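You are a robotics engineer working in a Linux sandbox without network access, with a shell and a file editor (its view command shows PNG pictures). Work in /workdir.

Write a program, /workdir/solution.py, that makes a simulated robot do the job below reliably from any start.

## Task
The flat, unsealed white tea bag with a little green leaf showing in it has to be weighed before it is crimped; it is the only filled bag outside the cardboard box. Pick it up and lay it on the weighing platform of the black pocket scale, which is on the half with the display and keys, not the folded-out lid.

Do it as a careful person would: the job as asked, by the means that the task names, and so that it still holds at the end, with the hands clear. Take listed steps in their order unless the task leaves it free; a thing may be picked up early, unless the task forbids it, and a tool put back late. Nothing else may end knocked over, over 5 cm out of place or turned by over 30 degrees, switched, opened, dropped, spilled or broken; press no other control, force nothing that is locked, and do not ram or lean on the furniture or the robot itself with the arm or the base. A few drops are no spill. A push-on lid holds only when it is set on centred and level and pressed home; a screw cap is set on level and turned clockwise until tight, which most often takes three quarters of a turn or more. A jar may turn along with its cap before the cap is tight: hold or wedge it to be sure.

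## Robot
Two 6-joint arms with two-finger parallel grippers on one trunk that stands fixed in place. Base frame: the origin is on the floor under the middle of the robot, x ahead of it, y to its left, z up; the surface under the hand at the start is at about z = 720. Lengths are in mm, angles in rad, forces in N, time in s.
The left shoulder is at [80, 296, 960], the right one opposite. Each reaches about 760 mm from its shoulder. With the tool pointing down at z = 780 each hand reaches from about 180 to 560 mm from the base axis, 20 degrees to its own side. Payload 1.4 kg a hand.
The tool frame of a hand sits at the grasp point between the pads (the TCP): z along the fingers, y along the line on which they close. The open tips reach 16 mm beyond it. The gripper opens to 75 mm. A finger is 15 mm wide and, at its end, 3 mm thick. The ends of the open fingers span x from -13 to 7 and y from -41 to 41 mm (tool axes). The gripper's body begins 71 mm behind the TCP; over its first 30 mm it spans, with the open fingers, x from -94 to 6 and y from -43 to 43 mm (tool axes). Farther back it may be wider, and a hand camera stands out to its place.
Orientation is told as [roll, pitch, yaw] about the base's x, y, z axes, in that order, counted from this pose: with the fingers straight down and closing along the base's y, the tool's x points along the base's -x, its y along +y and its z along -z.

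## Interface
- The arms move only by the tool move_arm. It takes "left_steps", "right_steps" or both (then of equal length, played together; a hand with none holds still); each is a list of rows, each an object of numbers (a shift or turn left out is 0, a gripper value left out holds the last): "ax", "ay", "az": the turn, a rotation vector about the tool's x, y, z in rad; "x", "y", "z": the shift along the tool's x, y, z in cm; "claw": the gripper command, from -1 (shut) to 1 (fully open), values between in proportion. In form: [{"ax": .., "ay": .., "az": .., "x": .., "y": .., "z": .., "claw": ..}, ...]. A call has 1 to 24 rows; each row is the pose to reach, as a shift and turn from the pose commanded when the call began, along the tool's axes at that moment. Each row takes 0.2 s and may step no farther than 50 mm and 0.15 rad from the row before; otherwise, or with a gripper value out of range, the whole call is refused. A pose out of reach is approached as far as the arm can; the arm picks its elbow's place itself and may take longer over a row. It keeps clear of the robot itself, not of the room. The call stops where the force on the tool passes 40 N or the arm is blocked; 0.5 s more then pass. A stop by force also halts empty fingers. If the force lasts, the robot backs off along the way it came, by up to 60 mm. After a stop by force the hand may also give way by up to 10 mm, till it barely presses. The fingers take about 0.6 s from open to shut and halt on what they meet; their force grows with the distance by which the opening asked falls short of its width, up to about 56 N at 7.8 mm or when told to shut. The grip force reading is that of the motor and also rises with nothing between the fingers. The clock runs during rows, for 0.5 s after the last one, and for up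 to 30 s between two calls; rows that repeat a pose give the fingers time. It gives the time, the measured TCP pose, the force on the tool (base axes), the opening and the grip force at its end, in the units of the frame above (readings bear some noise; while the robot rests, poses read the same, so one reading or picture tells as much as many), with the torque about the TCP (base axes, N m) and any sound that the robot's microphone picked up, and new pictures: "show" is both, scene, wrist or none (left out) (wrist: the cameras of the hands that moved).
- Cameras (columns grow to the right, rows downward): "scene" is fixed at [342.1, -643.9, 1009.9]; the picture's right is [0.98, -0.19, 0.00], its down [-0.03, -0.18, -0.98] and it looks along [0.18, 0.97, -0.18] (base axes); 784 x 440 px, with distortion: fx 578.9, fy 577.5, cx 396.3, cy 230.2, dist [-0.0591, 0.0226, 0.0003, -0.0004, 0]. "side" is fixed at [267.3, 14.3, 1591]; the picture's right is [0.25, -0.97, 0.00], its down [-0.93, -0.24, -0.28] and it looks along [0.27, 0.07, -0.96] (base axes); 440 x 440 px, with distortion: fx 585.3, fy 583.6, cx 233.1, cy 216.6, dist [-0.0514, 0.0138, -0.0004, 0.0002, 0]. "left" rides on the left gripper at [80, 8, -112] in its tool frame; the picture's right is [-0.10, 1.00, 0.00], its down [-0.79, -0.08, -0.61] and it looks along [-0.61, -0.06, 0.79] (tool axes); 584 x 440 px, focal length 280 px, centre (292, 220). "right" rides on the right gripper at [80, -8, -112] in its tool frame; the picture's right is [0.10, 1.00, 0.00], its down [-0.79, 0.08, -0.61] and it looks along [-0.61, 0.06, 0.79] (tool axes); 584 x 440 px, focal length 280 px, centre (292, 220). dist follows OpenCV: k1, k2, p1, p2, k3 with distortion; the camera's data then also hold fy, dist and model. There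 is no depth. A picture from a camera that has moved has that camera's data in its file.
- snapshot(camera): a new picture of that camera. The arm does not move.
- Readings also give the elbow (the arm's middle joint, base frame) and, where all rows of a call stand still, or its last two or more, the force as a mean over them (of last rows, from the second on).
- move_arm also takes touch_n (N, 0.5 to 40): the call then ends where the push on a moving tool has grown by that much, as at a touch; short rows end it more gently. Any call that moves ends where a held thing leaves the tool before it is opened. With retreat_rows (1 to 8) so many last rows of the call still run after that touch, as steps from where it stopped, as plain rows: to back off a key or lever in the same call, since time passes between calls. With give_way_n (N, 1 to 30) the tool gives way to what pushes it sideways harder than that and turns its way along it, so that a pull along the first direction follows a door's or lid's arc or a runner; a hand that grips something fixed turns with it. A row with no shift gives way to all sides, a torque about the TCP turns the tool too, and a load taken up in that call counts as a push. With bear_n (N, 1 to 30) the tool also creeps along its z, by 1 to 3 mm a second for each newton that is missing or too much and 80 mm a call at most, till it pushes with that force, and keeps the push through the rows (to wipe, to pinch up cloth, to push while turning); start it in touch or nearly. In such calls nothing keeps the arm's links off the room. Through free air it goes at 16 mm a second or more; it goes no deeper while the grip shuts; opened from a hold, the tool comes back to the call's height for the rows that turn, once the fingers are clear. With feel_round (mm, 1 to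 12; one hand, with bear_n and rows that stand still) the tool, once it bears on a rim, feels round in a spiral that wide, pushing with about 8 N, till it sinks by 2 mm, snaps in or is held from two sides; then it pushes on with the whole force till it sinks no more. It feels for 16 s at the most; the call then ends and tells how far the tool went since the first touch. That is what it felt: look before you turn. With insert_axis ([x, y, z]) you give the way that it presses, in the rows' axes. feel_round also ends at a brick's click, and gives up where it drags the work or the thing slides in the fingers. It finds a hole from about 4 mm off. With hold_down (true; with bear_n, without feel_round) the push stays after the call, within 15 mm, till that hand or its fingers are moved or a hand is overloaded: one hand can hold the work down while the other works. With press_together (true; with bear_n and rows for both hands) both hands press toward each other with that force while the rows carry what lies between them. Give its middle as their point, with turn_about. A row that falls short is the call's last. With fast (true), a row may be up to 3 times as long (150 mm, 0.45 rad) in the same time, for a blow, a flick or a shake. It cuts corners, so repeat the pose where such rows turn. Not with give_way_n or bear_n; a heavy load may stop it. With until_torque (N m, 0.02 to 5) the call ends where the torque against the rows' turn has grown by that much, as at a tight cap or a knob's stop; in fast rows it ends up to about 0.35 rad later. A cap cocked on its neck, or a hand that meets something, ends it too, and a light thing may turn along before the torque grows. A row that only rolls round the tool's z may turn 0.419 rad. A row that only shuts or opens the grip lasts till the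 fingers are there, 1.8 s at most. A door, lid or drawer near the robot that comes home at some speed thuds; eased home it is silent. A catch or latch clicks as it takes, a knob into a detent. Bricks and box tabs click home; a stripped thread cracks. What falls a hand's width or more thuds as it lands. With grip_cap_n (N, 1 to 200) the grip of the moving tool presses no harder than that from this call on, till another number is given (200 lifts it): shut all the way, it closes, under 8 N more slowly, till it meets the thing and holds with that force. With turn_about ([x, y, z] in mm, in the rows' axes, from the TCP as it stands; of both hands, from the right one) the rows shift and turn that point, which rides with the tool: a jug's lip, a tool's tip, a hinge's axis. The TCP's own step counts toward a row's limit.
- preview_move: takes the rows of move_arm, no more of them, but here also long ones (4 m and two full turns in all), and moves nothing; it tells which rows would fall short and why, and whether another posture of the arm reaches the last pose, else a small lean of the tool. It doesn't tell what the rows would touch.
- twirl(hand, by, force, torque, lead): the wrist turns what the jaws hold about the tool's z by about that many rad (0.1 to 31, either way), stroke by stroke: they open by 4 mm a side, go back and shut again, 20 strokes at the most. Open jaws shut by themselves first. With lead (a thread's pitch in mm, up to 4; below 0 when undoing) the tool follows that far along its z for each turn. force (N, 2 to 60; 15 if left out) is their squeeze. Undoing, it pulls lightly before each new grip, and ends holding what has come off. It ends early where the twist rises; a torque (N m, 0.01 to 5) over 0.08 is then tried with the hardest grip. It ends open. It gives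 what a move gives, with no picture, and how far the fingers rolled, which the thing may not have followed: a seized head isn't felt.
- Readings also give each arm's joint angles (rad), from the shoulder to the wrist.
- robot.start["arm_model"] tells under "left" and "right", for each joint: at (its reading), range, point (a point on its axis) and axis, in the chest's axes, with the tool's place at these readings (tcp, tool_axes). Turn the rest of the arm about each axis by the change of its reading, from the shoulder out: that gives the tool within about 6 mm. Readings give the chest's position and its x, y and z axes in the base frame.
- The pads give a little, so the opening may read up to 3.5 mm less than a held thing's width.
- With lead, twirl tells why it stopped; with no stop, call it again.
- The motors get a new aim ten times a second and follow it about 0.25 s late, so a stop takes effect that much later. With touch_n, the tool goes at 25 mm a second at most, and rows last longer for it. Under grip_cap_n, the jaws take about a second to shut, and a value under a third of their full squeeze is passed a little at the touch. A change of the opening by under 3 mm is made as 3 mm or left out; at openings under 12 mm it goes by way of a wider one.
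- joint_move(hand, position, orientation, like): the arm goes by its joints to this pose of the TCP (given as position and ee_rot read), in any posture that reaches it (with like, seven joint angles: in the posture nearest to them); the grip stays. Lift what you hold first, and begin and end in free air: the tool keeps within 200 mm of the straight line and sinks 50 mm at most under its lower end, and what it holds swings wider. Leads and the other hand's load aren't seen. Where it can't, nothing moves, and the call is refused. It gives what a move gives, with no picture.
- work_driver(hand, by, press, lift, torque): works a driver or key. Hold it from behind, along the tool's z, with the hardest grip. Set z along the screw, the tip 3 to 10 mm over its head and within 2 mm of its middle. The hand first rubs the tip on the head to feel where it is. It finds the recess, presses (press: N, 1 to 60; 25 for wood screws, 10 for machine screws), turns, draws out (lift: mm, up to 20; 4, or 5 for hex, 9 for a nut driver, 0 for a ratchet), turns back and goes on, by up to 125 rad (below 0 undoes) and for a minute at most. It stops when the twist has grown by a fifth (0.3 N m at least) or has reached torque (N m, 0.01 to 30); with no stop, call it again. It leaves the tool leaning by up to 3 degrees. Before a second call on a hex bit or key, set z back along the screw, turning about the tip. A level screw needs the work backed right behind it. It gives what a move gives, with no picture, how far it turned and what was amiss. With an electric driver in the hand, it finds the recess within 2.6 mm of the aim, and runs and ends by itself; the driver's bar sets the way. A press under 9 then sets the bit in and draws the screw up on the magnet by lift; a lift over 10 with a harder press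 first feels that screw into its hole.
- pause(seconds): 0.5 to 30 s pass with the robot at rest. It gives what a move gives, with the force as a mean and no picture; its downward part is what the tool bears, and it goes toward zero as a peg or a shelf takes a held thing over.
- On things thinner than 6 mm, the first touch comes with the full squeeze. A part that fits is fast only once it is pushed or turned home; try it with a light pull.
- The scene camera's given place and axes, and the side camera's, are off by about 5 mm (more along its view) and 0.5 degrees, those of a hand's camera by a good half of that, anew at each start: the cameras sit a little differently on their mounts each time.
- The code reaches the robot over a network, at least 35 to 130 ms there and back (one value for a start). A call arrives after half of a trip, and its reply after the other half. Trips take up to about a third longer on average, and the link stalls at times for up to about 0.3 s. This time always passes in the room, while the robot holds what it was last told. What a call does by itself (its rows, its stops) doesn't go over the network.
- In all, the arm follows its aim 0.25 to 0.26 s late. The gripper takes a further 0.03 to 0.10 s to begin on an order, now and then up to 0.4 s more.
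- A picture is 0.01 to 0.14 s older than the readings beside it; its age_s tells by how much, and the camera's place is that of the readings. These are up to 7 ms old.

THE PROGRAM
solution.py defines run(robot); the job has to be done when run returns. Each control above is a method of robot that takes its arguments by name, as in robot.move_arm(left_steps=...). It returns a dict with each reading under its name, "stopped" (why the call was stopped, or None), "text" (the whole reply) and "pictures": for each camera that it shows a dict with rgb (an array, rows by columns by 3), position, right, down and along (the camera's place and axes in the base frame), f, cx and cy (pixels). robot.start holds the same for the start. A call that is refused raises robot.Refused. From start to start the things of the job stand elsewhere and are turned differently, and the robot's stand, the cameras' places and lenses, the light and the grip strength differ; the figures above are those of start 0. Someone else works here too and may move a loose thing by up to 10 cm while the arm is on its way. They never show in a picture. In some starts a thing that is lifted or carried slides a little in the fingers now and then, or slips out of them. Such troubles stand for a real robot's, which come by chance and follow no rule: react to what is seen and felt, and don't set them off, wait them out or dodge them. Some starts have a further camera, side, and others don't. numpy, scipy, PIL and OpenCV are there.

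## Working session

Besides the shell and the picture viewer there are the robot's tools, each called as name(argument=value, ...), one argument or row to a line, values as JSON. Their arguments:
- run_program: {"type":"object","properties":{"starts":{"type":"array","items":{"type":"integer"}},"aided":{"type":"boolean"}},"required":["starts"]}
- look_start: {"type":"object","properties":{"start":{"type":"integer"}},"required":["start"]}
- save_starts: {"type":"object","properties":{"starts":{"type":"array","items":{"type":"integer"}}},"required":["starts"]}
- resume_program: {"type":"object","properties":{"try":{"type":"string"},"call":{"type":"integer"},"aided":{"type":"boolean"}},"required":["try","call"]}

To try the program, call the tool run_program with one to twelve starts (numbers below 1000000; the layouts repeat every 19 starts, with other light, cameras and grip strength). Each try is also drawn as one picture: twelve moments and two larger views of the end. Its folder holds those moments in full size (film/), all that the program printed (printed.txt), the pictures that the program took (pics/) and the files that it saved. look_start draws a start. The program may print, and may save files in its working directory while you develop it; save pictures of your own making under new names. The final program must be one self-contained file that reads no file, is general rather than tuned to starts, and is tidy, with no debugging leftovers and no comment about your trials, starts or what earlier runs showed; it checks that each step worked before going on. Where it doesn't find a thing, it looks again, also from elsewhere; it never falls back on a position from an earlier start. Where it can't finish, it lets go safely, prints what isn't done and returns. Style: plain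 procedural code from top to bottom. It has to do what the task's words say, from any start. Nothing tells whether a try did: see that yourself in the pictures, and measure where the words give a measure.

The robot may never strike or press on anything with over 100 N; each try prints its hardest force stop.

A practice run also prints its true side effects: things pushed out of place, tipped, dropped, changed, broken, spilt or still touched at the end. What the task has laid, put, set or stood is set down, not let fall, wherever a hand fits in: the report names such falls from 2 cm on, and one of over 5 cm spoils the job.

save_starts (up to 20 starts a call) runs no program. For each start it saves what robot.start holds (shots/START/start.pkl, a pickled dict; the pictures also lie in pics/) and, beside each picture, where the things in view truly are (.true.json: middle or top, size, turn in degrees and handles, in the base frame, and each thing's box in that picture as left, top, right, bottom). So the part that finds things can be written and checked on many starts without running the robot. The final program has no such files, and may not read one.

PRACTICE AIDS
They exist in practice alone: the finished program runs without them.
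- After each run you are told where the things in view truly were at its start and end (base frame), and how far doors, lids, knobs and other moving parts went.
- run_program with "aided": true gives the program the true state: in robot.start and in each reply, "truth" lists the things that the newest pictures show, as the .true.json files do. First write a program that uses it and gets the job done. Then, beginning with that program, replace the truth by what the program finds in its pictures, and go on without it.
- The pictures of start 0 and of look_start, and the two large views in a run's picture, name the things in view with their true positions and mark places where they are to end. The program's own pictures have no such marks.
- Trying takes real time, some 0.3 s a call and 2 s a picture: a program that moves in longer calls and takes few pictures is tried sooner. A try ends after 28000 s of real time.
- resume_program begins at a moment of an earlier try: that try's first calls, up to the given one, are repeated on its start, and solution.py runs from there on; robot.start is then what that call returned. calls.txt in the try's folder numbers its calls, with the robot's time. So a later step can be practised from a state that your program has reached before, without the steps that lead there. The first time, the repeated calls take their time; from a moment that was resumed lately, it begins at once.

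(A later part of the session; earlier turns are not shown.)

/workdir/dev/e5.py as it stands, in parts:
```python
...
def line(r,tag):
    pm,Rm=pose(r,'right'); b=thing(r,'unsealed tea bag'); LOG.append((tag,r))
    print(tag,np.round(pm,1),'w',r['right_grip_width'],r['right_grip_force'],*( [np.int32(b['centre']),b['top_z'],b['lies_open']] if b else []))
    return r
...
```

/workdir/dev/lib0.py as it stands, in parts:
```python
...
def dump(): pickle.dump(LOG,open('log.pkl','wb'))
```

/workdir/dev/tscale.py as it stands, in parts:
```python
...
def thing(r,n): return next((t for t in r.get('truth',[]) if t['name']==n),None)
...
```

View /workdir/dev/a.png

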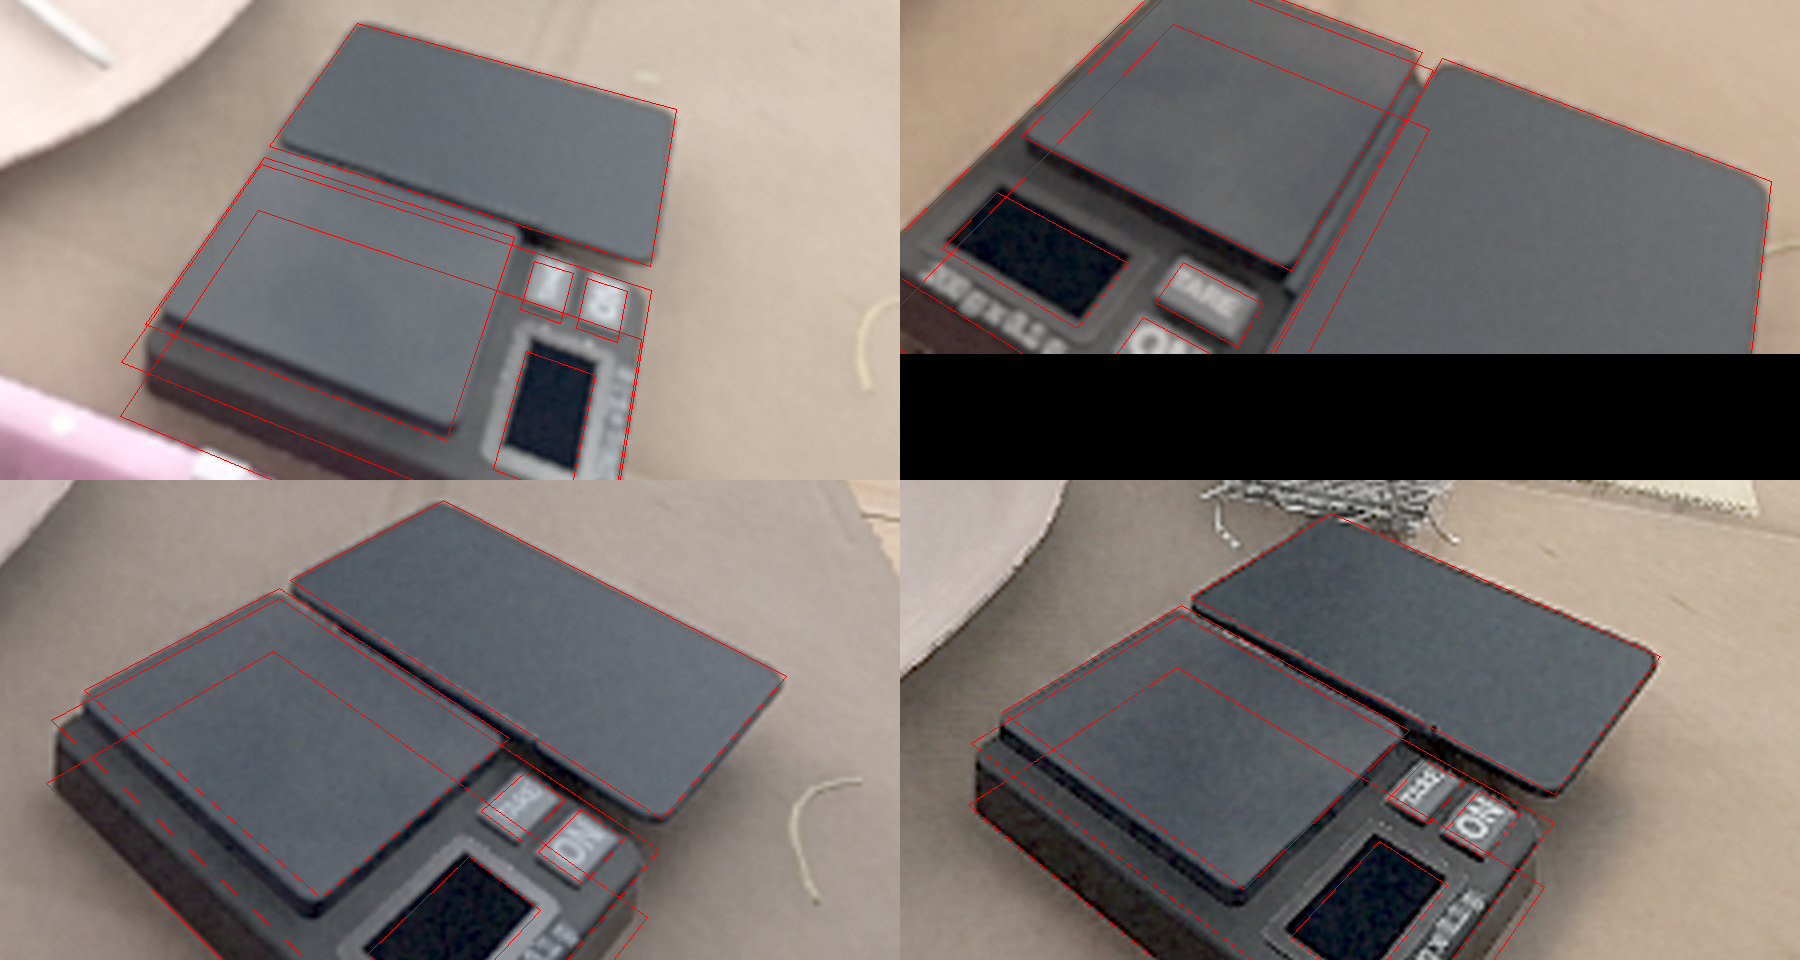

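```bash
cd /workdir; cat > dev/main.py <<'E'
"""Lays the loose tea bag on the weighing platform of the pocket scale.

The right hand leans outward to reach both, pinches a small fold in the middle of the bag,
carries it low and smooths the fold out again as it lets go. Bag and scale are found in the
hand's own camera by fitting their shapes, which also tells how far the hand truly leans.
Lengths are in mm, angles in rad, forces in N, places in the base frame.
"""
import cv2
import numpy as np
from scipy.ndimage import map_coordinates
from scipy.optimize import least_squares
from scipy.spatial.transform import Rotation

UP = np.array([0.0, 0.0, 1.0])
TOOL_DOWN = np.diag([-1.0, 1.0, -1.0])
TIP = np.array([5.0, 0.0, 16.0])  # lowest corner of the leaning fingers, in tool axes
SHOULDER = np.array([60.0, -300.0, 960.0])
LEFT_PARK = np.array([330.0, 340.0, 905.0])
WORK_MIDDLE = np.array([540.0, 20.0, 725.0])
WORK_REACH = 280.0
LOOKOUTS = [((450, -20, 880), 0.35, 0.38), ((430, 90, 880), 0.7, 0.38),  # fingertips, azimuth, tilt
            ((450, -120, 880), 0.15, 0.38), ((400, 30, 870), 0.6, 0.1)]

BAG_SIZE = np.array([72.5, 56.5])
FLAT = 0.5  # mean miss of a flat bag's border from its rectangle
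SCALE_HEIGHT = 17.0  # the scale's frame: origin on the platform's middle, x towards the lid
SCALE_OUTLINE = np.array([120.0, 88.0])
SCALE_MIDDLE = np.array([28.5, -13.5, 0.0])
SCALE_KEYS = [(17.0, -38.0, -2.0), (17.0, -49.0, -2.0)]
SCALE_DISPLAY = (-11.3, -43.5, -4.0)
DOUBT = np.array([100, 100, 12, 2, 0.05, 0.05])  # of a first guess: x, y, z, yaw, the hand's lean about x and y

ROUNDS = 8
CENTRED = 12.0
SCALE_FORCE = 2.0


# Geometry

def turn(vector):
    return Rotation.from_rotvec(vector).as_matrix()


def placed(points, place, yaw):
    return np.asarray(points, float) @ turn([0, 0, yaw]).T + place


def heading(angle):
    return np.array([np.cos(angle), np.sin(angle), 0.0])


def bearing(place):
    return np.arctan2(place[1] - SHOULDER[1], place[0] - SHOULDER[0])


def apart(a, b):
    return np.linalg.norm((a - b)[:2])


def slab(middle, size, bottom, top, radius):
    """Corner points of a level slab with rounded corners."""
    points = []
    for k, signs in enumerate([(1, 1), (-1, 1), (-1, -1), (1, -1)]):
        for angle in np.radians(90 * k + np.array([0, 45, 90])):
            x, y = middle[:2] + (np.array(size) / 2 - radius) * signs + radius * heading(angle)[:2]
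            points += [(x, y, bottom), (x, y, top)]
    return np.array(points)


BAG_CORNERS = np.array([[*(BAG_SIZE / 2 * signs), z] for z in (-0.5, -2.0)
                        for signs in [(1, 1), (-1, 1), (-1, -1), (1, -1)]])
BAG_SHAPE = [slab((0, 0), BAG_SIZE, -2.0, -0.5, 2)]
DISPLAY_SHAPE = [slab(SCALE_DISPLAY, (26.5, 13), -4, -4, 0.2)]
SCALE_SHAPE = [slab((0, 0), (52, 58), -4, 0, 3),
               slab((-2, -13.5), (60, 88), -SCALE_HEIGHT, -4, 5),
               slab((59, -13.5), (58, 86), -2, 0, 5)]


def hand_axes(reading, hand="right"):
    return Rotation.from_euler("xyz", reading[hand + "_ee_rot"]).as_matrix() @ TOOL_DOWN


def tip_place(reading, hand="right"):
    return np.array(reading[hand + "_position"]) + hand_axes(reading, hand) @ TIP


# The hand's camera

def project(view, points, lean):
    """Pixels of these points; lean is the hand's true turn about its tips from where it is read."""
    error = turn(lean)
    eye = view["tip"] + error @ (view["eye"] - view["tip"])
    local = (np.asarray(points, float) - eye) @ error @ view["axes"]
    return view["f"] * local[..., :2] / np.maximum(local[..., 2:], 1.0) + view["centre"]


def on_plane(view, pixels, z):
    """Where the rays through these pixels meet the level plane at height z."""
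    error = turn(view["lean"])
    eye = view["tip"] + error @ (view["eye"] - view["tip"])
    flat = (np.asarray(pixels, float) - view["centre"]) / view["f"]
    rays = np.concatenate([flat, np.ones_like(flat[..., :1])], -1) @ (error @ view["axes"]).T
    return eye + rays * (z - eye[2]) / np.minimum(rays[..., 2:], -0.02)


def hull_mask(view, pixels, margin=0):
    mask = np.zeros(view["rgb"].shape[:2], np.uint8)
    cv2.fillConvexPoly(mask, cv2.convexHull(np.int32(np.round(pixels))), 1)
    return cv2.dilate(mask, cv2.getStructuringElement(cv2.MORPH_ELLIPSE, (2 * margin + 1,) * 2)) > 0


def make_view(reading, picture, lean):
    """The picture with its geometry; "clear" marks the pixels that the gripper doesn't cover."""
    axes = hand_axes(reading)
    view = {"rgb": np.float32(picture["rgb"]), "eye": np.array(picture["position"]),
            "axes": np.column_stack([picture["right"], picture["down"], picture["along"]]),
            "f": picture["f"], "centre": np.array([picture["cx"], picture["cy"]]) - 0.5,
            "tip": tip_place(reading), "lean": axes @ lean}
    half = reading["right_grip_width"] / 2
    finger = np.array([(7, 0, 16), (7, 3, 16), (-8, 0, 16), (7, 0, -68), (7, 27, -68), (7, 27, -55), (-40, 0, -62)])
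    parts = [[(x, y, z) for x in (-40, 7) for y in (-44, 44) for z in (-110, -62)],
             finger + [0, half, 0], (finger + [0, half, 0]) * [1, -1, 1]]
    covers = [project(view, np.array(part) @ axes.T + reading["right_position"], np.zeros(3)) for part in parts]
    view["clear"] = ~np.any([hull_mask(view, pixels, 9) for pixels in covers], axis=0)
    return view


def sample(image, pixels):
    return map_coordinates(image, [pixels[..., 1], pixels[..., 0]], order=1, cval=0.0, output=float)


def warmth(view):
    """Low on the black scale; high on cardboard, even in shadow, and on light things."""
    return np.maximum(view["rgb"][..., 0] - 0.6 * view["rgb"][..., 2], 0)


def whiteness(view):
    """High on white things; low on cardboard, on pink and on dark things."""
    return np.maximum(view["rgb"][..., 1:].min(2) - 0.5 * view["rgb"][..., 0], 0)


# Fitting a shape to a picture; a pose is x, y, z, yaw and the hand's lean about x and y

def pose_pixels(view, points, pose):
    return project(view, placed(points, pose[:3], pose[3]), np.r_[pose[4:], view["lean"][2]])


def pose_parts(view, pose):
    return {"place": pose[:3], "yaw": pose[3], "lean": np.r_[pose[4:], view["lean"][2]]}


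def solve_pose(misses, weights, pose, start):
    return least_squares(lambda p: np.r_[misses(p) * weights, (p - start) / DOUBT], pose,
                         x_scale=[1, 1, 1, 0.01, 0.01, 0.01], max_nfev=8).x


def silhouette(view, shape, pose):
    """Points on the shape's silhouette (in its own frame), their pixels and outward normals."""
    hulls, found = [], []
    for part in shape:
        pixels = np.float32(pose_pixels(view, part, pose))
        order = cv2.convexHull(pixels, returnPoints=False)[:, 0]
        hulls.append((part[order], pixels[order]))
    for k, (corners, pixels) in enumerate(hulls):
        others = [other for j, (_, other) in enumerate(hulls) if j != k]
        for a in range(len(pixels)):
            edge = pixels[a - 1] - pixels[a]
            length = np.linalg.norm(edge)
            if not 5 < length < 2000:
                continue
            normal = np.array([edge[1], -edge[0]]) / length
            normal *= np.sign(normal @ (pixels[a] - pixels.mean(0)))
            shares = (np.arange(int(length / 3)) + 0.5) / int(length / 3)
            points = corners[a] + shares[:, None] * (corners[a - 1] - corners[a])
            for point, pixel in zip(points, pose_pixels(view, points, pose)):
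                if all(cv2.pointPolygonTest(other, tuple(pixel + 2 * normal), True) < -1.5 for other in others):
                    found.append(np.r_[point, pixel, normal])
    found = np.reshape(found, (-1, 7))
    return found[:, :3], found[:, 3:5], found[:, 5:]


def nearest_edges(view, image, shape, pose, reach):
    """For each visible point of the silhouette: the point, its normal, the edge found along that, its strength."""
    points, pixels, normals = silhouette(view, shape, pose)
    ticks = np.arange(-reach, reach + 0.25, 0.25)
    lines = pixels[:, None] + ticks[:, None] * normals[:, None]
    seen = sample(np.float32(view["clear"]), lines).min(1, initial=1) > 0.99
    points, normals, lines = points[seen], normals[seen], lines[seen]
    drop = sample(image, lines - normals[:, None]) - sample(image, lines + normals[:, None])
    best = np.arange(len(drop)), (drop * (1 - 0.5 * (ticks / reach) ** 2)).argmax(1)
    return points, normals, lines[best], drop[best]


def fit_edges(view, layers, guess, reaches):
    """Fits shapes that move as one, each lighter in its own image than its surroundings."""
    start = np.r_[guess["place"], guess["yaw"], guess["lean"][:2]]
    layers = [(cv2.GaussianBlur(image, (0, 0), 0.7), shape) for image, shape in layers]
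    zoom = view["f"] / np.linalg.norm(guess["place"] - view["eye"])
    pose = start
    for reach in np.maximum(np.array(reaches) * zoom, 3):
        found = [nearest_edges(view, image, shape, pose, reach) for image, shape in layers]
        points, normals, edges, strength = map(np.concatenate, zip(*found))
        if len(points) < 25:
            return None

        def misses(p):
            return ((pose_pixels(view, points, p) - edges) * normals).sum(1)

        weights = np.clip(strength / max(np.median(strength), 4.0), 0, 1) / reach
        for _ in range(3):
            pose = solve_pose(misses, weights / np.hypot(1, misses(pose) / (0.3 * reach)), pose, start)
    return dict(pose_parts(view, pose), fit=np.mean((np.abs(misses(pose)) < 1.5) & (strength > 6)))


# The scale

def box_sum(image, size):
    return cv2.boxFilter(np.float32(image), -1, size, normalize=False, borderType=cv2.BORDER_CONSTANT)


def scale_guesses(view, middle, reach):
    """Middles and turns of dark level rectangles of the open scale's size: the best two, each also crosswise."""
    level = np.log(cv2.GaussianBlur(warmth(view), (0, 0), 1) + 8)
    step, peaks, guesses = 3.0, [], []
    ticks = np.arange(-reach - 80, reach + 80, step)
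    grid = np.stack(np.meshgrid(ticks, ticks, [0.0]), -1)[:, :, 0]
    inner = tuple(int(n) | 1 for n in SCALE_OUTLINE / step)
    outer = (inner[0] + 12, inner[1] + 12)
    for degrees in range(0, 180, 10):
        points = placed(grid, middle, np.radians(degrees))
        pixels = np.float32(project(view, points, view["lean"]))
        valid = cv2.remap(np.uint8(view["clear"]), pixels, None, cv2.INTER_NEAREST)
        image = cv2.remap(level, pixels, None, cv2.INTER_LINEAR) * valid
        area, total = box_sum(valid, inner), box_sum(image, inner)
        ring, ring_total = box_sum(valid, outer) - area, box_sum(image, outer) - total
        contrast = ring_total / np.maximum(ring, 1) - total / np.maximum(area, 1)
        score = contrast * np.sqrt(np.maximum(area * ring, 0) / np.maximum(area + ring, 1))
        score[np.linalg.norm(grid, axis=2) > reach] = 0
        tops = (score > 0) & (score == cv2.dilate(score, np.ones(inner, np.uint8)))
        peaks += [(value, point, degrees) for value, point in zip(score[tops], points[tops])]
    for _, point, degrees in sorted(peaks, key=lambda peak: -peak[0]):
        near = [other for place, other in guesses if apart(point, place) < 70]
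        if len(guesses) < 4 and all((degrees - other) % 180 == 90 for other in near):
            guesses.append((point, degrees))
    return [(point, np.radians(degrees)) for point, degrees in guesses]


def spot_level(view, scale, spot, size):
    """Logarithm of the brightness of a spot on the scale; nan where it is hidden."""
    ticks = np.linspace(-0.5, 0.5, 7)
    grid = np.array([(x * size[0], y * size[1], 0) for x in ticks for y in ticks])
    pixels = project(view, placed(grid + spot, scale["place"], scale["yaw"]), scale["lean"])
    seen = sample(np.float32(view["clear"]), pixels) > 0.99
    return np.log(np.median(sample(view["rgb"].mean(2), pixels[seen])) + 10) if seen.mean() > 0.3 else np.nan


def fit_scale(view, guess, reaches):
    """Fits the open scale near a guess; "keys" tells how much lighter its keys are than its display."""
    body = -12 * np.sqrt(warmth(view) + 4), SCALE_SHAPE
    display = -12 * np.sqrt(view["rgb"].mean(2) + 4), DISPLAY_SHAPE
    scale = fit_edges(view, [body], guess, reaches)
    scale = scale and fit_edges(view, [body, display], scale, (4, 2.5, 2))
    if not scale or scale["fit"] < 0.5:
        return None
    keys = np.mean([spot_level(view, scale, key, (11, 6)) for key in SCALE_KEYS])
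    return dict(scale, keys=keys - spot_level(view, scale, SCALE_DISPLAY, (18, 8)))


def find_scale(view, middle, reach):
    fits = []
    for centre, yaw in scale_guesses(view, middle, reach):
        for turned in (yaw, yaw + np.pi):
            guess = {"place": placed(-SCALE_MIDDLE, centre, turned), "yaw": turned, "lean": view["lean"]}
            fits.append(fit_scale(view, guess, (12, 10, 7, 4)))
    return max((fit for fit in fits if fit and fit["keys"] > 0.9), key=lambda fit: fit["fit"], default=None)


def follow_scale(view, scale):
    """The scale fitted anew, if it still stands about where it stood."""
    found = fit_scale(view, dict(scale, lean=view["lean"]), (10, 7, 4))
    if found and found["fit"] > 0.6 and apart(found["place"], scale["place"]) < 20 and not found["keys"] < 0.7:
        return found
    return None


# The bag

def plane_middle(view, contour, z):
    """Middle and area of what a contour encloses, taken to lie level at height z."""
    moments = cv2.moments(cv2.convexHull(np.float32(on_plane(view, contour, z)[:, :2])))
    area = max(moments["m00"], 1e-6)
    return np.array([moments["m10"] / area, moments["m01"] / area, z]), area


def white_patches(view, middle, reach):
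    """Compact white patches of roughly the bag's size, each cut where its border is steepest."""
    white = cv2.GaussianBlur(whiteness(view), (0, 0), 0.8)
    slope = np.hypot(*np.gradient(white)) + 0.01
    free = cv2.erode(np.uint8(view["clear"]), np.ones((5, 5)), borderValue=0) > 0
    patches, kept = [], []
    for cut in np.geomspace(8, 120, 24):
        mask = cv2.morphologyEx(np.uint8((white > cut) & view["clear"]), cv2.MORPH_OPEN, np.ones((3, 3)))
        for contour in cv2.findContours(mask, cv2.RETR_EXTERNAL, cv2.CHAIN_APPROX_NONE)[0]:
            contour = contour[:, 0]
            border = contour[free[contour[:, 1], contour[:, 0]]]
            if len(border) < 40:
                continue
            centre, area = plane_middle(view, contour, middle[2])
            flat = np.float32(on_plane(view, contour, middle[2])[:, :2])
            _, sides, degrees = cv2.minAreaRect(flat)
            if apart(centre, middle) > reach or not 0.45 < area / BAG_SIZE.prod() < 2.4 or min(sides) < 32:
                continue
            solid = cv2.contourArea(flat) / area
            at = border[:, 1], border[:, 0]
            steep = np.percentile(slope[at], 25)
            if solid > 0.7 and steep > 0.05 * (cut + 15):
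                patches.append({"centre": centre, "yaw": np.radians(degrees), "contour": contour, "border": border,
                                "inset": np.clip((white[at] - cut) / slope[at], 0, 1.5),
                                "steep": steep * solid ** 2, "sharp": steep / (cut + 15)})
    for patch in sorted(patches, key=lambda patch: -patch["steep"]):
        if all(apart(patch["centre"], other["centre"]) > 30 for other in kept):
            kept.append(patch)
    return kept


def fit_bag(view, patch):
    """Fits the flat bag to a patch; "cost" is low for a sharp, light, bag-shaped patch with green in it."""
    zoom = view["f"] / np.linalg.norm(patch["centre"] - view["eye"])

    def misses(pose):
        corners = pose_pixels(view, BAG_CORNERS, pose)
        sides = corners[:4] - np.roll(corners[:4], 1, 0)
        normals = sides[:, ::-1] * [-1, 1] / np.linalg.norm(sides, axis=1, keepdims=True)
        return (patch["border"] @ normals.T - (corners @ normals.T).max(0)).max(1) + patch["inset"]

    fits = []
    for yaw in (patch["yaw"], patch["yaw"] + np.pi / 2):
        start = np.r_[patch["centre"], yaw, view["lean"][:2]]
        pose, spread = start, 10.0
        for _ in range(4):
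            weights = np.sqrt(20 / len(patch["border"])) / np.hypot(spread, misses(pose))
            pose = solve_pose(misses, weights, pose, start)
            spread = max(1.5 * np.mean(np.abs(misses(pose))), 0.4)
        rough = np.mean(np.abs(misses(pose))) / zoom
        cost = 8 * np.log(rough + 0.3) + np.sum(((pose - start) / DOUBT)[2:] ** 2)
        fits.append(dict(pose_parts(view, pose), rough=rough, cost=cost, contour=patch["contour"]))
    bag = min(fits, key=lambda fit: fit["cost"])
    inside = hull_mask(view, patch["contour"])
    around = hull_mask(view, patch["contour"], 4) & ~inside
    red, green, blue = (view["rgb"][inside & view["clear"]] + 1).T
    leaf = (2 * green - red - blue) / green
    bag["cost"] -= 40 * min(patch["sharp"], 0.25) + 60 * min(np.percentile(leaf, 90) - np.median(leaf), 0.05)
    if np.median(green) < np.median(view["rgb"][around, 1]):
        bag["cost"] = np.inf
    bag["flat"] = bag["rough"] < FLAT and len(patch["border"]) > 0.8 * len(patch["contour"])
    if not bag["flat"]:
        bag.update(place=patch["centre"], lean=view["lean"])
    return bag


def find_bag(view, middle, reach, worst):
    """The white patch near this place that is most like the bag, if it is like it at all."""
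    bags = [fit_bag(view, patch) for patch in white_patches(view, middle, reach)]
    bag = min((bag for bag in bags if bag["cost"] < worst), key=lambda bag: bag["cost"], default=None)
    if bag and bag["flat"]:
        edges = fit_edges(view, [(whiteness(view), BAG_SHAPE)], bag, (2, 2))
        if edges and edges["fit"] > 0.9:
            bag.update(edges)
    return bag


def without(view, contour):
    return dict(view, clear=view["clear"] & ~hull_mask(view, contour, 3))


def without_held_bag(view):
    patches = white_patches(view, view["tip"] - 8 * UP, 45)
    return without(view, patches[0]["contour"]) if patches else view


# Moving the hand; arm holds its last reading and its lean, in tool axes

def stance(azimuth, tilt):
    """Tool axes with the fingers leaning out towards this azimuth and closing on a level line."""
    return turn([0, 0, azimuth]) @ turn([0, -tilt, 0]) @ TOOL_DOWN


def working_stance(arm, place, azimuth):
    """Leans just enough to reach the place with a bent elbow, with both fingertips truly level."""
    tilt = 0.68 + (apart(place, SHOULDER) - 640) / 230 + 0.3 * (azimuth - bearing(place)) ** 2
    axes = stance(azimuth, np.clip(tilt, 0.6, 0.94))
    return turn(-heading(azimuth) * (heading(azimuth) @ axes @ arm["lean"])) @ axes


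def squared_azimuth(place, yaw):
    """The azimuth within easy reach that is most nearly square with this direction."""
    easy = bearing(place) - 0.15
    return easy + np.clip((yaw - easy + np.pi / 4) % (np.pi / 2) - np.pi / 4, -0.28, 0.28)


def rows_for(reading, hand, shift, spin, step):
    """Rows that shift the fingertips and turn the hand about them, and then rest."""
    axes = hand_axes(reading, hand)
    count = int(np.clip(np.ceil(max(np.linalg.norm(shift) / step, np.linalg.norm(spin) / 0.08)), 1, 22))
    rows = []
    for share in np.minimum(np.arange(1, count + 3) / count, 1):
        rotation = axes.T @ spin * share
        offset = axes.T @ shift * share + TIP - turn(rotation) @ TIP
        rows.append(dict(zip(("x", "y", "z", "ax", "ay", "az"), map(float, np.r_[offset / 10, rotation]))))
    return rows


def spin_to(reading, axes, hand="right"):
    return Rotation.from_matrix(axes @ hand_axes(reading, hand).T).as_rotvec()


def tip(arm):
    return tip_place(arm["reading"])


def holds_bag(arm):
    return 0.5 < arm["reading"]["right_grip_width"] < 5


def nudge(robot, arm, shift, spin, step):
    arm["reading"] = robot.move_arm(right_steps=rows_for(arm["reading"], "right", shift, spin, step))


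def go_to(robot, arm, place, axes, slack=5):
    """Moves the fingertips to a place, adding to the aim what the joints' friction holds back."""
    for _ in range(4):
        nudge(robot, arm, place - tip(arm), spin_to(arm["reading"], axes), 15)
        if np.linalg.norm(place - tip(arm)) < slack or arm["reading"]["stopped"]:
            break
    return np.linalg.norm(place - tip(arm)) < slack + 10


def set_fingers(robot, arm, opening):
    arm["reading"] = robot.move_arm(right_steps=[{"claw": opening / 37.5 - 1}] * 2)


def press(robot, arm, force):
    """Bends the soft arm's aim so that the tips bear straight down without skidding; below 0 it lets up."""
    out = heading(bearing(tip(arm)))
    nudge(robot, arm, -force * (8 * UP + 6 * out), force * 0.025 * np.cross(UP, out), 5)


def rise(robot, arm, height):
    """Lifts the hand from the shoulder alone, so that the tips don't drag while that joint sticks."""
    goal = tip(arm)[2] + height
    for _ in range(5):
        missing = goal - tip(arm)[2]
        if missing < 3:
            break
        radius = tip(arm) - SHOULDER
        spin = np.cross(radius, UP) * (missing + 4) / np.sum(radius[:2] ** 2)
        nudge(robot, arm, np.cross(spin, radius), spin, 8)


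def touch_down(robot, arm, spot, axes, force):
    """Lowers the tips from above onto what lies at the spot and presses on it; gives the force borne."""
    lag = 0.0
    for _ in range(6):
        shift = spot + 6 * UP - tip(arm)
        if shift[2] > -3 or lag > 14:
            break
        shift[2] = max(shift[2], -12)
        before = tip(arm)[2]
        nudge(robot, arm, shift, spin_to(arm["reading"], axes), 6)
        lag += tip(arm)[2] - before - shift[2]
    borne = max(lag, 0) / 8
    for _ in range(5):
        if borne > force - 0.5:
            break
        before, more = tip(arm)[2], force - borne + 0.5
        press(robot, arm, more)
        borne += more - (before - tip(arm)[2]) / 8
    return borne


def lift_off(robot, arm, borne):
    axes, spot = hand_axes(arm["reading"]), tip(arm)
    press(robot, arm, -borne)
    rise(robot, arm, 15)
    go_to(robot, arm, spot + 48 * UP, axes)


# Looking

def look(robot, arm):
    return make_view(arm["reading"], robot.snapshot(camera="right")["pictures"]["right"], arm["lean"])


def look_at(robot, arm, place, azimuth, distance, aside=0.0):
    """Points the fingers at a place from this far off, and looks."""
    axes = working_stance(arm, place, azimuth)
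    go_to(robot, arm, place - distance * axes[:, 2] + aside * axes[:, 1], axes, 10)
    return look(robot, arm)


def look_around(robot, arm, finder):
    for place, azimuth, tilt in LOOKOUTS:
        go_to(robot, arm, np.array(place, float), stance(azimuth, tilt), 15)
        found = finder(look(robot, arm))
        if found:
            return found
    return None


def note_lean(arm, thing):
    arm["lean"] = hand_axes(arm["reading"]).T @ thing["lean"]


def locate_scale(robot, arm, scale):
    """Finds the scale from close by, starting where it was last seen."""
    def finder(view, middle=WORK_MIDDLE + SCALE_HEIGHT * UP, reach=WORK_REACH):
        return find_scale(without_held_bag(view) if holds_bag(arm) else view, middle, reach)

    for _ in range(3):
        scale = scale or look_around(robot, arm, finder)
        if not scale:
            return None
        middle = placed(SCALE_MIDDLE, scale["place"], scale["yaw"])
        for swing, distance in ((-0.15, 115), (-0.4, 150)):
            found = finder(look_at(robot, arm, middle, bearing(middle) + swing, distance), middle, 150)
            if found:
                note_lean(arm, found)
                return found
        scale = None
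    return None


def sight_from_aside(robot, arm, view, bag, azimuth, worst):
    """Places a creased bag, whose size tells nothing of its height, by a second look from the side."""
    other_view = look_at(robot, arm, bag["place"], azimuth, 110, 70)
    other = find_bag(other_view, bag["place"], 50, worst)
    if not other:
        return bag
    pairs = [(plane_middle(view, bag["contour"], z)[0], plane_middle(other_view, other["contour"], z)[0])
             for z in bag["place"][2] + np.arange(-25, 35)]
    return dict(bag, place=np.mean(min(pairs, key=lambda pair: apart(*pair)), axis=0))


def locate_bag(robot, arm, bag, worst):
    """Finds the bag from close by, starting where it was last seen."""
    for _ in range(5):
        bag = bag or look_around(robot, arm, lambda view: find_bag(view, WORK_MIDDLE, WORK_REACH, worst))
        if not bag:
            return None
        expected = bag["place"]
        azimuth = squared_azimuth(expected, bag["yaw"])
        view = look_at(robot, arm, expected, azimuth, 110)
        bag = find_bag(view, expected, 140, worst)
        if not bag or apart(bag["place"], expected) > 50:
            continue
        if not bag["flat"]:
            return sight_from_aside(robot, arm, view, bag, azimuth, worst)
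        note_lean(arm, bag)
        expected = bag["place"]
        bag = find_bag(look_at(robot, arm, expected, squared_azimuth(expected, bag["yaw"]), 60), expected, 140, worst)
        if bag and apart(bag["place"], expected) < 20:
            note_lean(arm, bag)
            return bag
    return None


# The job

def park_left(robot):
    reading = robot.start
    spin = spin_to(reading, stance(-0.4, 0.1), "left")
    robot.move_arm(left_steps=rows_for(reading, "left", LEFT_PARK - tip_place(reading, "left"), spin, 25))


def pick_up(robot, arm, bag, opening, force):
    """Pinches a fold in the bag's middle and lifts it; gives the bag's turn from the hand's azimuth."""
    azimuth = squared_azimuth(bag["place"], bag["yaw"])
    axes = working_stance(arm, bag["place"], azimuth)
    set_fingers(robot, arm, opening)
    if not go_to(robot, arm, bag["place"] + 30 * UP, axes):
        return None
    borne = touch_down(robot, arm, bag["place"], axes, force)
    set_fingers(robot, arm, 0)
    if not holds_bag(arm):
        set_fingers(robot, arm, opening)
    lift_off(robot, arm, borne)
    return bag["yaw"] - azimuth if holds_bag(arm) else None


def carry(robot, arm, scale, twist):
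    """Brings the held bag over the platform; gives the scale as seen from there and the hand's azimuth."""
    for _ in range(3):
        azimuth = squared_azimuth(scale["place"], scale["yaw"] - twist)
        axes = working_stance(arm, scale["place"], azimuth)
        go_to(robot, arm, scale["place"] - 60 * np.cross(heading(azimuth), UP) + 34 * UP, axes, 15)
        if holds_bag(arm):
            go_to(robot, arm, scale["place"] + 48 * UP, axes)
        if not holds_bag(arm):
            return None
        found = follow_scale(without_held_bag(look(robot, arm)), scale)
        if found:
            note_lean(arm, found)
            return found, azimuth
        scale = locate_scale(robot, arm, scale)
        if not scale:
            return None
    return None


def lay_down(robot, arm, spot, azimuth, opening):
    """Sets the bag down, and opens the fingers on it so that they draw the fold flat again."""
    axes = working_stance(arm, spot, azimuth)
    go_to(robot, arm, spot + 28 * UP, axes)
    borne = touch_down(robot, arm, spot, axes, SCALE_FORCE)
    look(robot, arm)
    set_fingers(robot, arm, opening + 2)
    lift_off(robot, arm, borne)


def lies_on_platform(robot, arm, scale):
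    """Looks whether the bag lies on the middle of the platform."""
    middle = placed(SCALE_MIDDLE, scale["place"], scale["yaw"])
    for swing, distance in ((-0.15, 115), (-0.4, 140)):
        view = look_at(robot, arm, middle, bearing(middle) + swing, distance)
        bag = find_bag(view, scale["place"] + 3 * UP, 60, 8)
        found = bag and follow_scale(without(view, bag["contour"]), scale)
        if found:
            centre, _ = plane_middle(dict(view, lean=found["lean"]), bag["contour"], found["place"][2] + 3)
            print("off", centre - found["place"], "fit %.2f cost %.1f" % (found["fit"], bag["cost"]))
            return apart(centre, found["place"]) < CENTRED
    return False


def do_job(robot, arm):
    """Gives None when the bag lies on the platform, else what isn't done."""
    park_left(robot)
    set_fingers(robot, arm, 8)
    scale = locate_scale(robot, arm, None)
    if not scale:
        return "the scale was not found, so the bag was left where it lay"
    bag, misses = None, 0
    for attempt in range(ROUNDS):
        bag = locate_bag(robot, arm, bag, 3 if attempt else -8)
        if not bag:
            return "the tea bag was not found, and is not known to lie on the scale"
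        opening, force = min(21 + 4 * misses, 33), min(5.5 + 1.5 * misses, 9)
        twist = pick_up(robot, arm, bag, opening, force)
        print("pinch", bag["place"], "flat", bag["flat"], "cost %.1f" % bag["cost"], arm["reading"]["right_grip_width"])
        if twist is None:
            misses += 1
            continue
        over = carry(robot, arm, scale, twist)
        if over:
            scale, azimuth = over
            lay_down(robot, arm, scale["place"], azimuth, opening)
            if lies_on_platform(robot, arm, scale):
                return None
            bag = dict(bag, place=scale["place"])
        elif holds_bag(arm):
            return "the scale was lost from sight"
        else:
            print("slip", tip(arm))
            bag = dict(bag, place=np.r_[tip(arm)[:2], bag["place"][2]])
    return "the tea bag does not lie on the middle of the platform"


def run(robot):
    arm = {"reading": robot.start, "lean": np.zeros(3)}
    undone = do_job(robot, arm)
    place, azimuth, tilt = LOOKOUTS[0]
    go_to(robot, arm, np.array(place, float), stance(azimuth, tilt), 15)
    print("Not done: " + undone + "." if undone else "The tea bag lies on the weighing platform.")
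E
cat > dev/dbg.py <<'E'


import pickle, sys
np.set_printoptions(precision=1, suppress=True, linewidth=200)
LOG = []
def true_thing(r, name):
    return next((t for t in r.get("truth") or [] if t["name"] == name), None)
class Spy:
    def __init__(self, robot):
        self.robot = robot; self.start = self.last = robot.start; self.Refused = robot.Refused; LOG.append(("start", robot.start))
    def __getattr__(self, name):
        def call(**kw):
            r = getattr(self.robot, name)(**kw)
            if name != "preview_move":
                f = sys._getframe(1); names = []; lean = None
                while f and f.f_code.co_name != "run":
                    names.append(f.f_code.co_name)
                    if "arm" in f.f_locals: lean = f.f_locals["arm"]["lean"]
                    f = f.f_back
                self.last = r if name != "snapshot" else dict(self.last, pictures=r["pictures"], truth=r.get("truth"))
                LOG.append(("<".join(names), dict(self.last, call=name, kw=kw, lean=lean)))
                if name != "snapshot" and r.get("stopped"): print("STOP", names[1:3], r["stopped"][:110])
            return r
        return call
_run = run
def run(robot):
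    try: _run(Spy(robot))
    finally: pickle.dump(LOG, open("log.pkl", "wb"))
E
cat dev/main.py dev/dbg.py > solution.py; cat > dev/t1.py <<'E'
import sys,pickle,glob,time; sys.path.insert(0,'/workdir')
from solution import *
for s in range(10):
    L=pickle.load(open(f'/workdir/runs/005_start{s}/log.pkl','rb')); T=true_thing(L[0][1],'scale platform'); B=true_thing(L[0][1],'unsealed tea bag'); o=[]
    for t,r in L:
        if t in('Rover','Sfar'):
            v=make_view(r,r['pictures']['right'],np.zeros(3)); f=find_scale(v,WORK_MIDDLE+17*UP,WORK_REACH)
            o.append('%s %.2f %.1f'%(np.int32(f['place']-T['top']),f['fit'],f['keys']) if f else 'None')
        if t in('Rover','Bfar'):
            v=make_view(r,r['pictures']['right'],np.zeros(3)); f=find_bag(v,WORK_MIDDLE,WORK_REACH,-8)
            o.append('B%s %.0f'%(np.int32(f['place']-B['centre']),f['cost']) if f else 'BNone')
    print(s,' | '.join(o))
E
time python dev/t1.py
```

```text
0 None | B[  2   4 -14] -16 | [ 0  0 -4] 0.94 2.2 | B[15  1 -8] -18
1 [10  2  0] 0.86 2.0 | B[ 3  5 -9] -17 | [ 5 -2  3] 0.86 2.1 | B[6 3 0] -17
2 [10  5  3] 0.83 2.2 | B[ 8  8 -9] -17 | [3 1 3] 0.80 2.2 | B[8 9 1] -18
3 [ 8  0 -1] 0.90 2.1 | B[  5   4 -10] -17 | [ 7 -1 -7] 0.90 2.2 | B[17 -1 -8] -18
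4 [20 42  1] 0.76 1.9 | B[ 0 28 -4] -14 | [ 6 15 18] 0.75 2.0 | B[ 2 29 11] -13
5 [ 7 -5  0] 0.99 2.0 | B[ 11   3 -15] -17 | [ 9 -5 -5] 0.91 2.0 | B[ 18   0 -10] -18
6 [ 3 14  3] 1.00 2.1 | B[ 2 10 -7] -13 | [1 1 8] 0.99 2.1 | B[6 9 3] -15
7 [ 0 16  3] 0.81 2.2 | B[-2 20 -8] -16 | [-1  6  6] 0.83 2.1 | B[ 2 16  1] -17
8 [7 8 1] 0.85 2.0 | B[ 0  9 -5] -18 | [-1  0  3] 0.84 2.1 | B[3 6 0] -19
9 [-5  5 -3] 0.96 2.1 | B[13  8 -9] -15 | [7 4 4] 1.00 2.1 | B[10 11  0] -14
real	0m17.129s
user	0m17.044s
sys	0m0.227s
```

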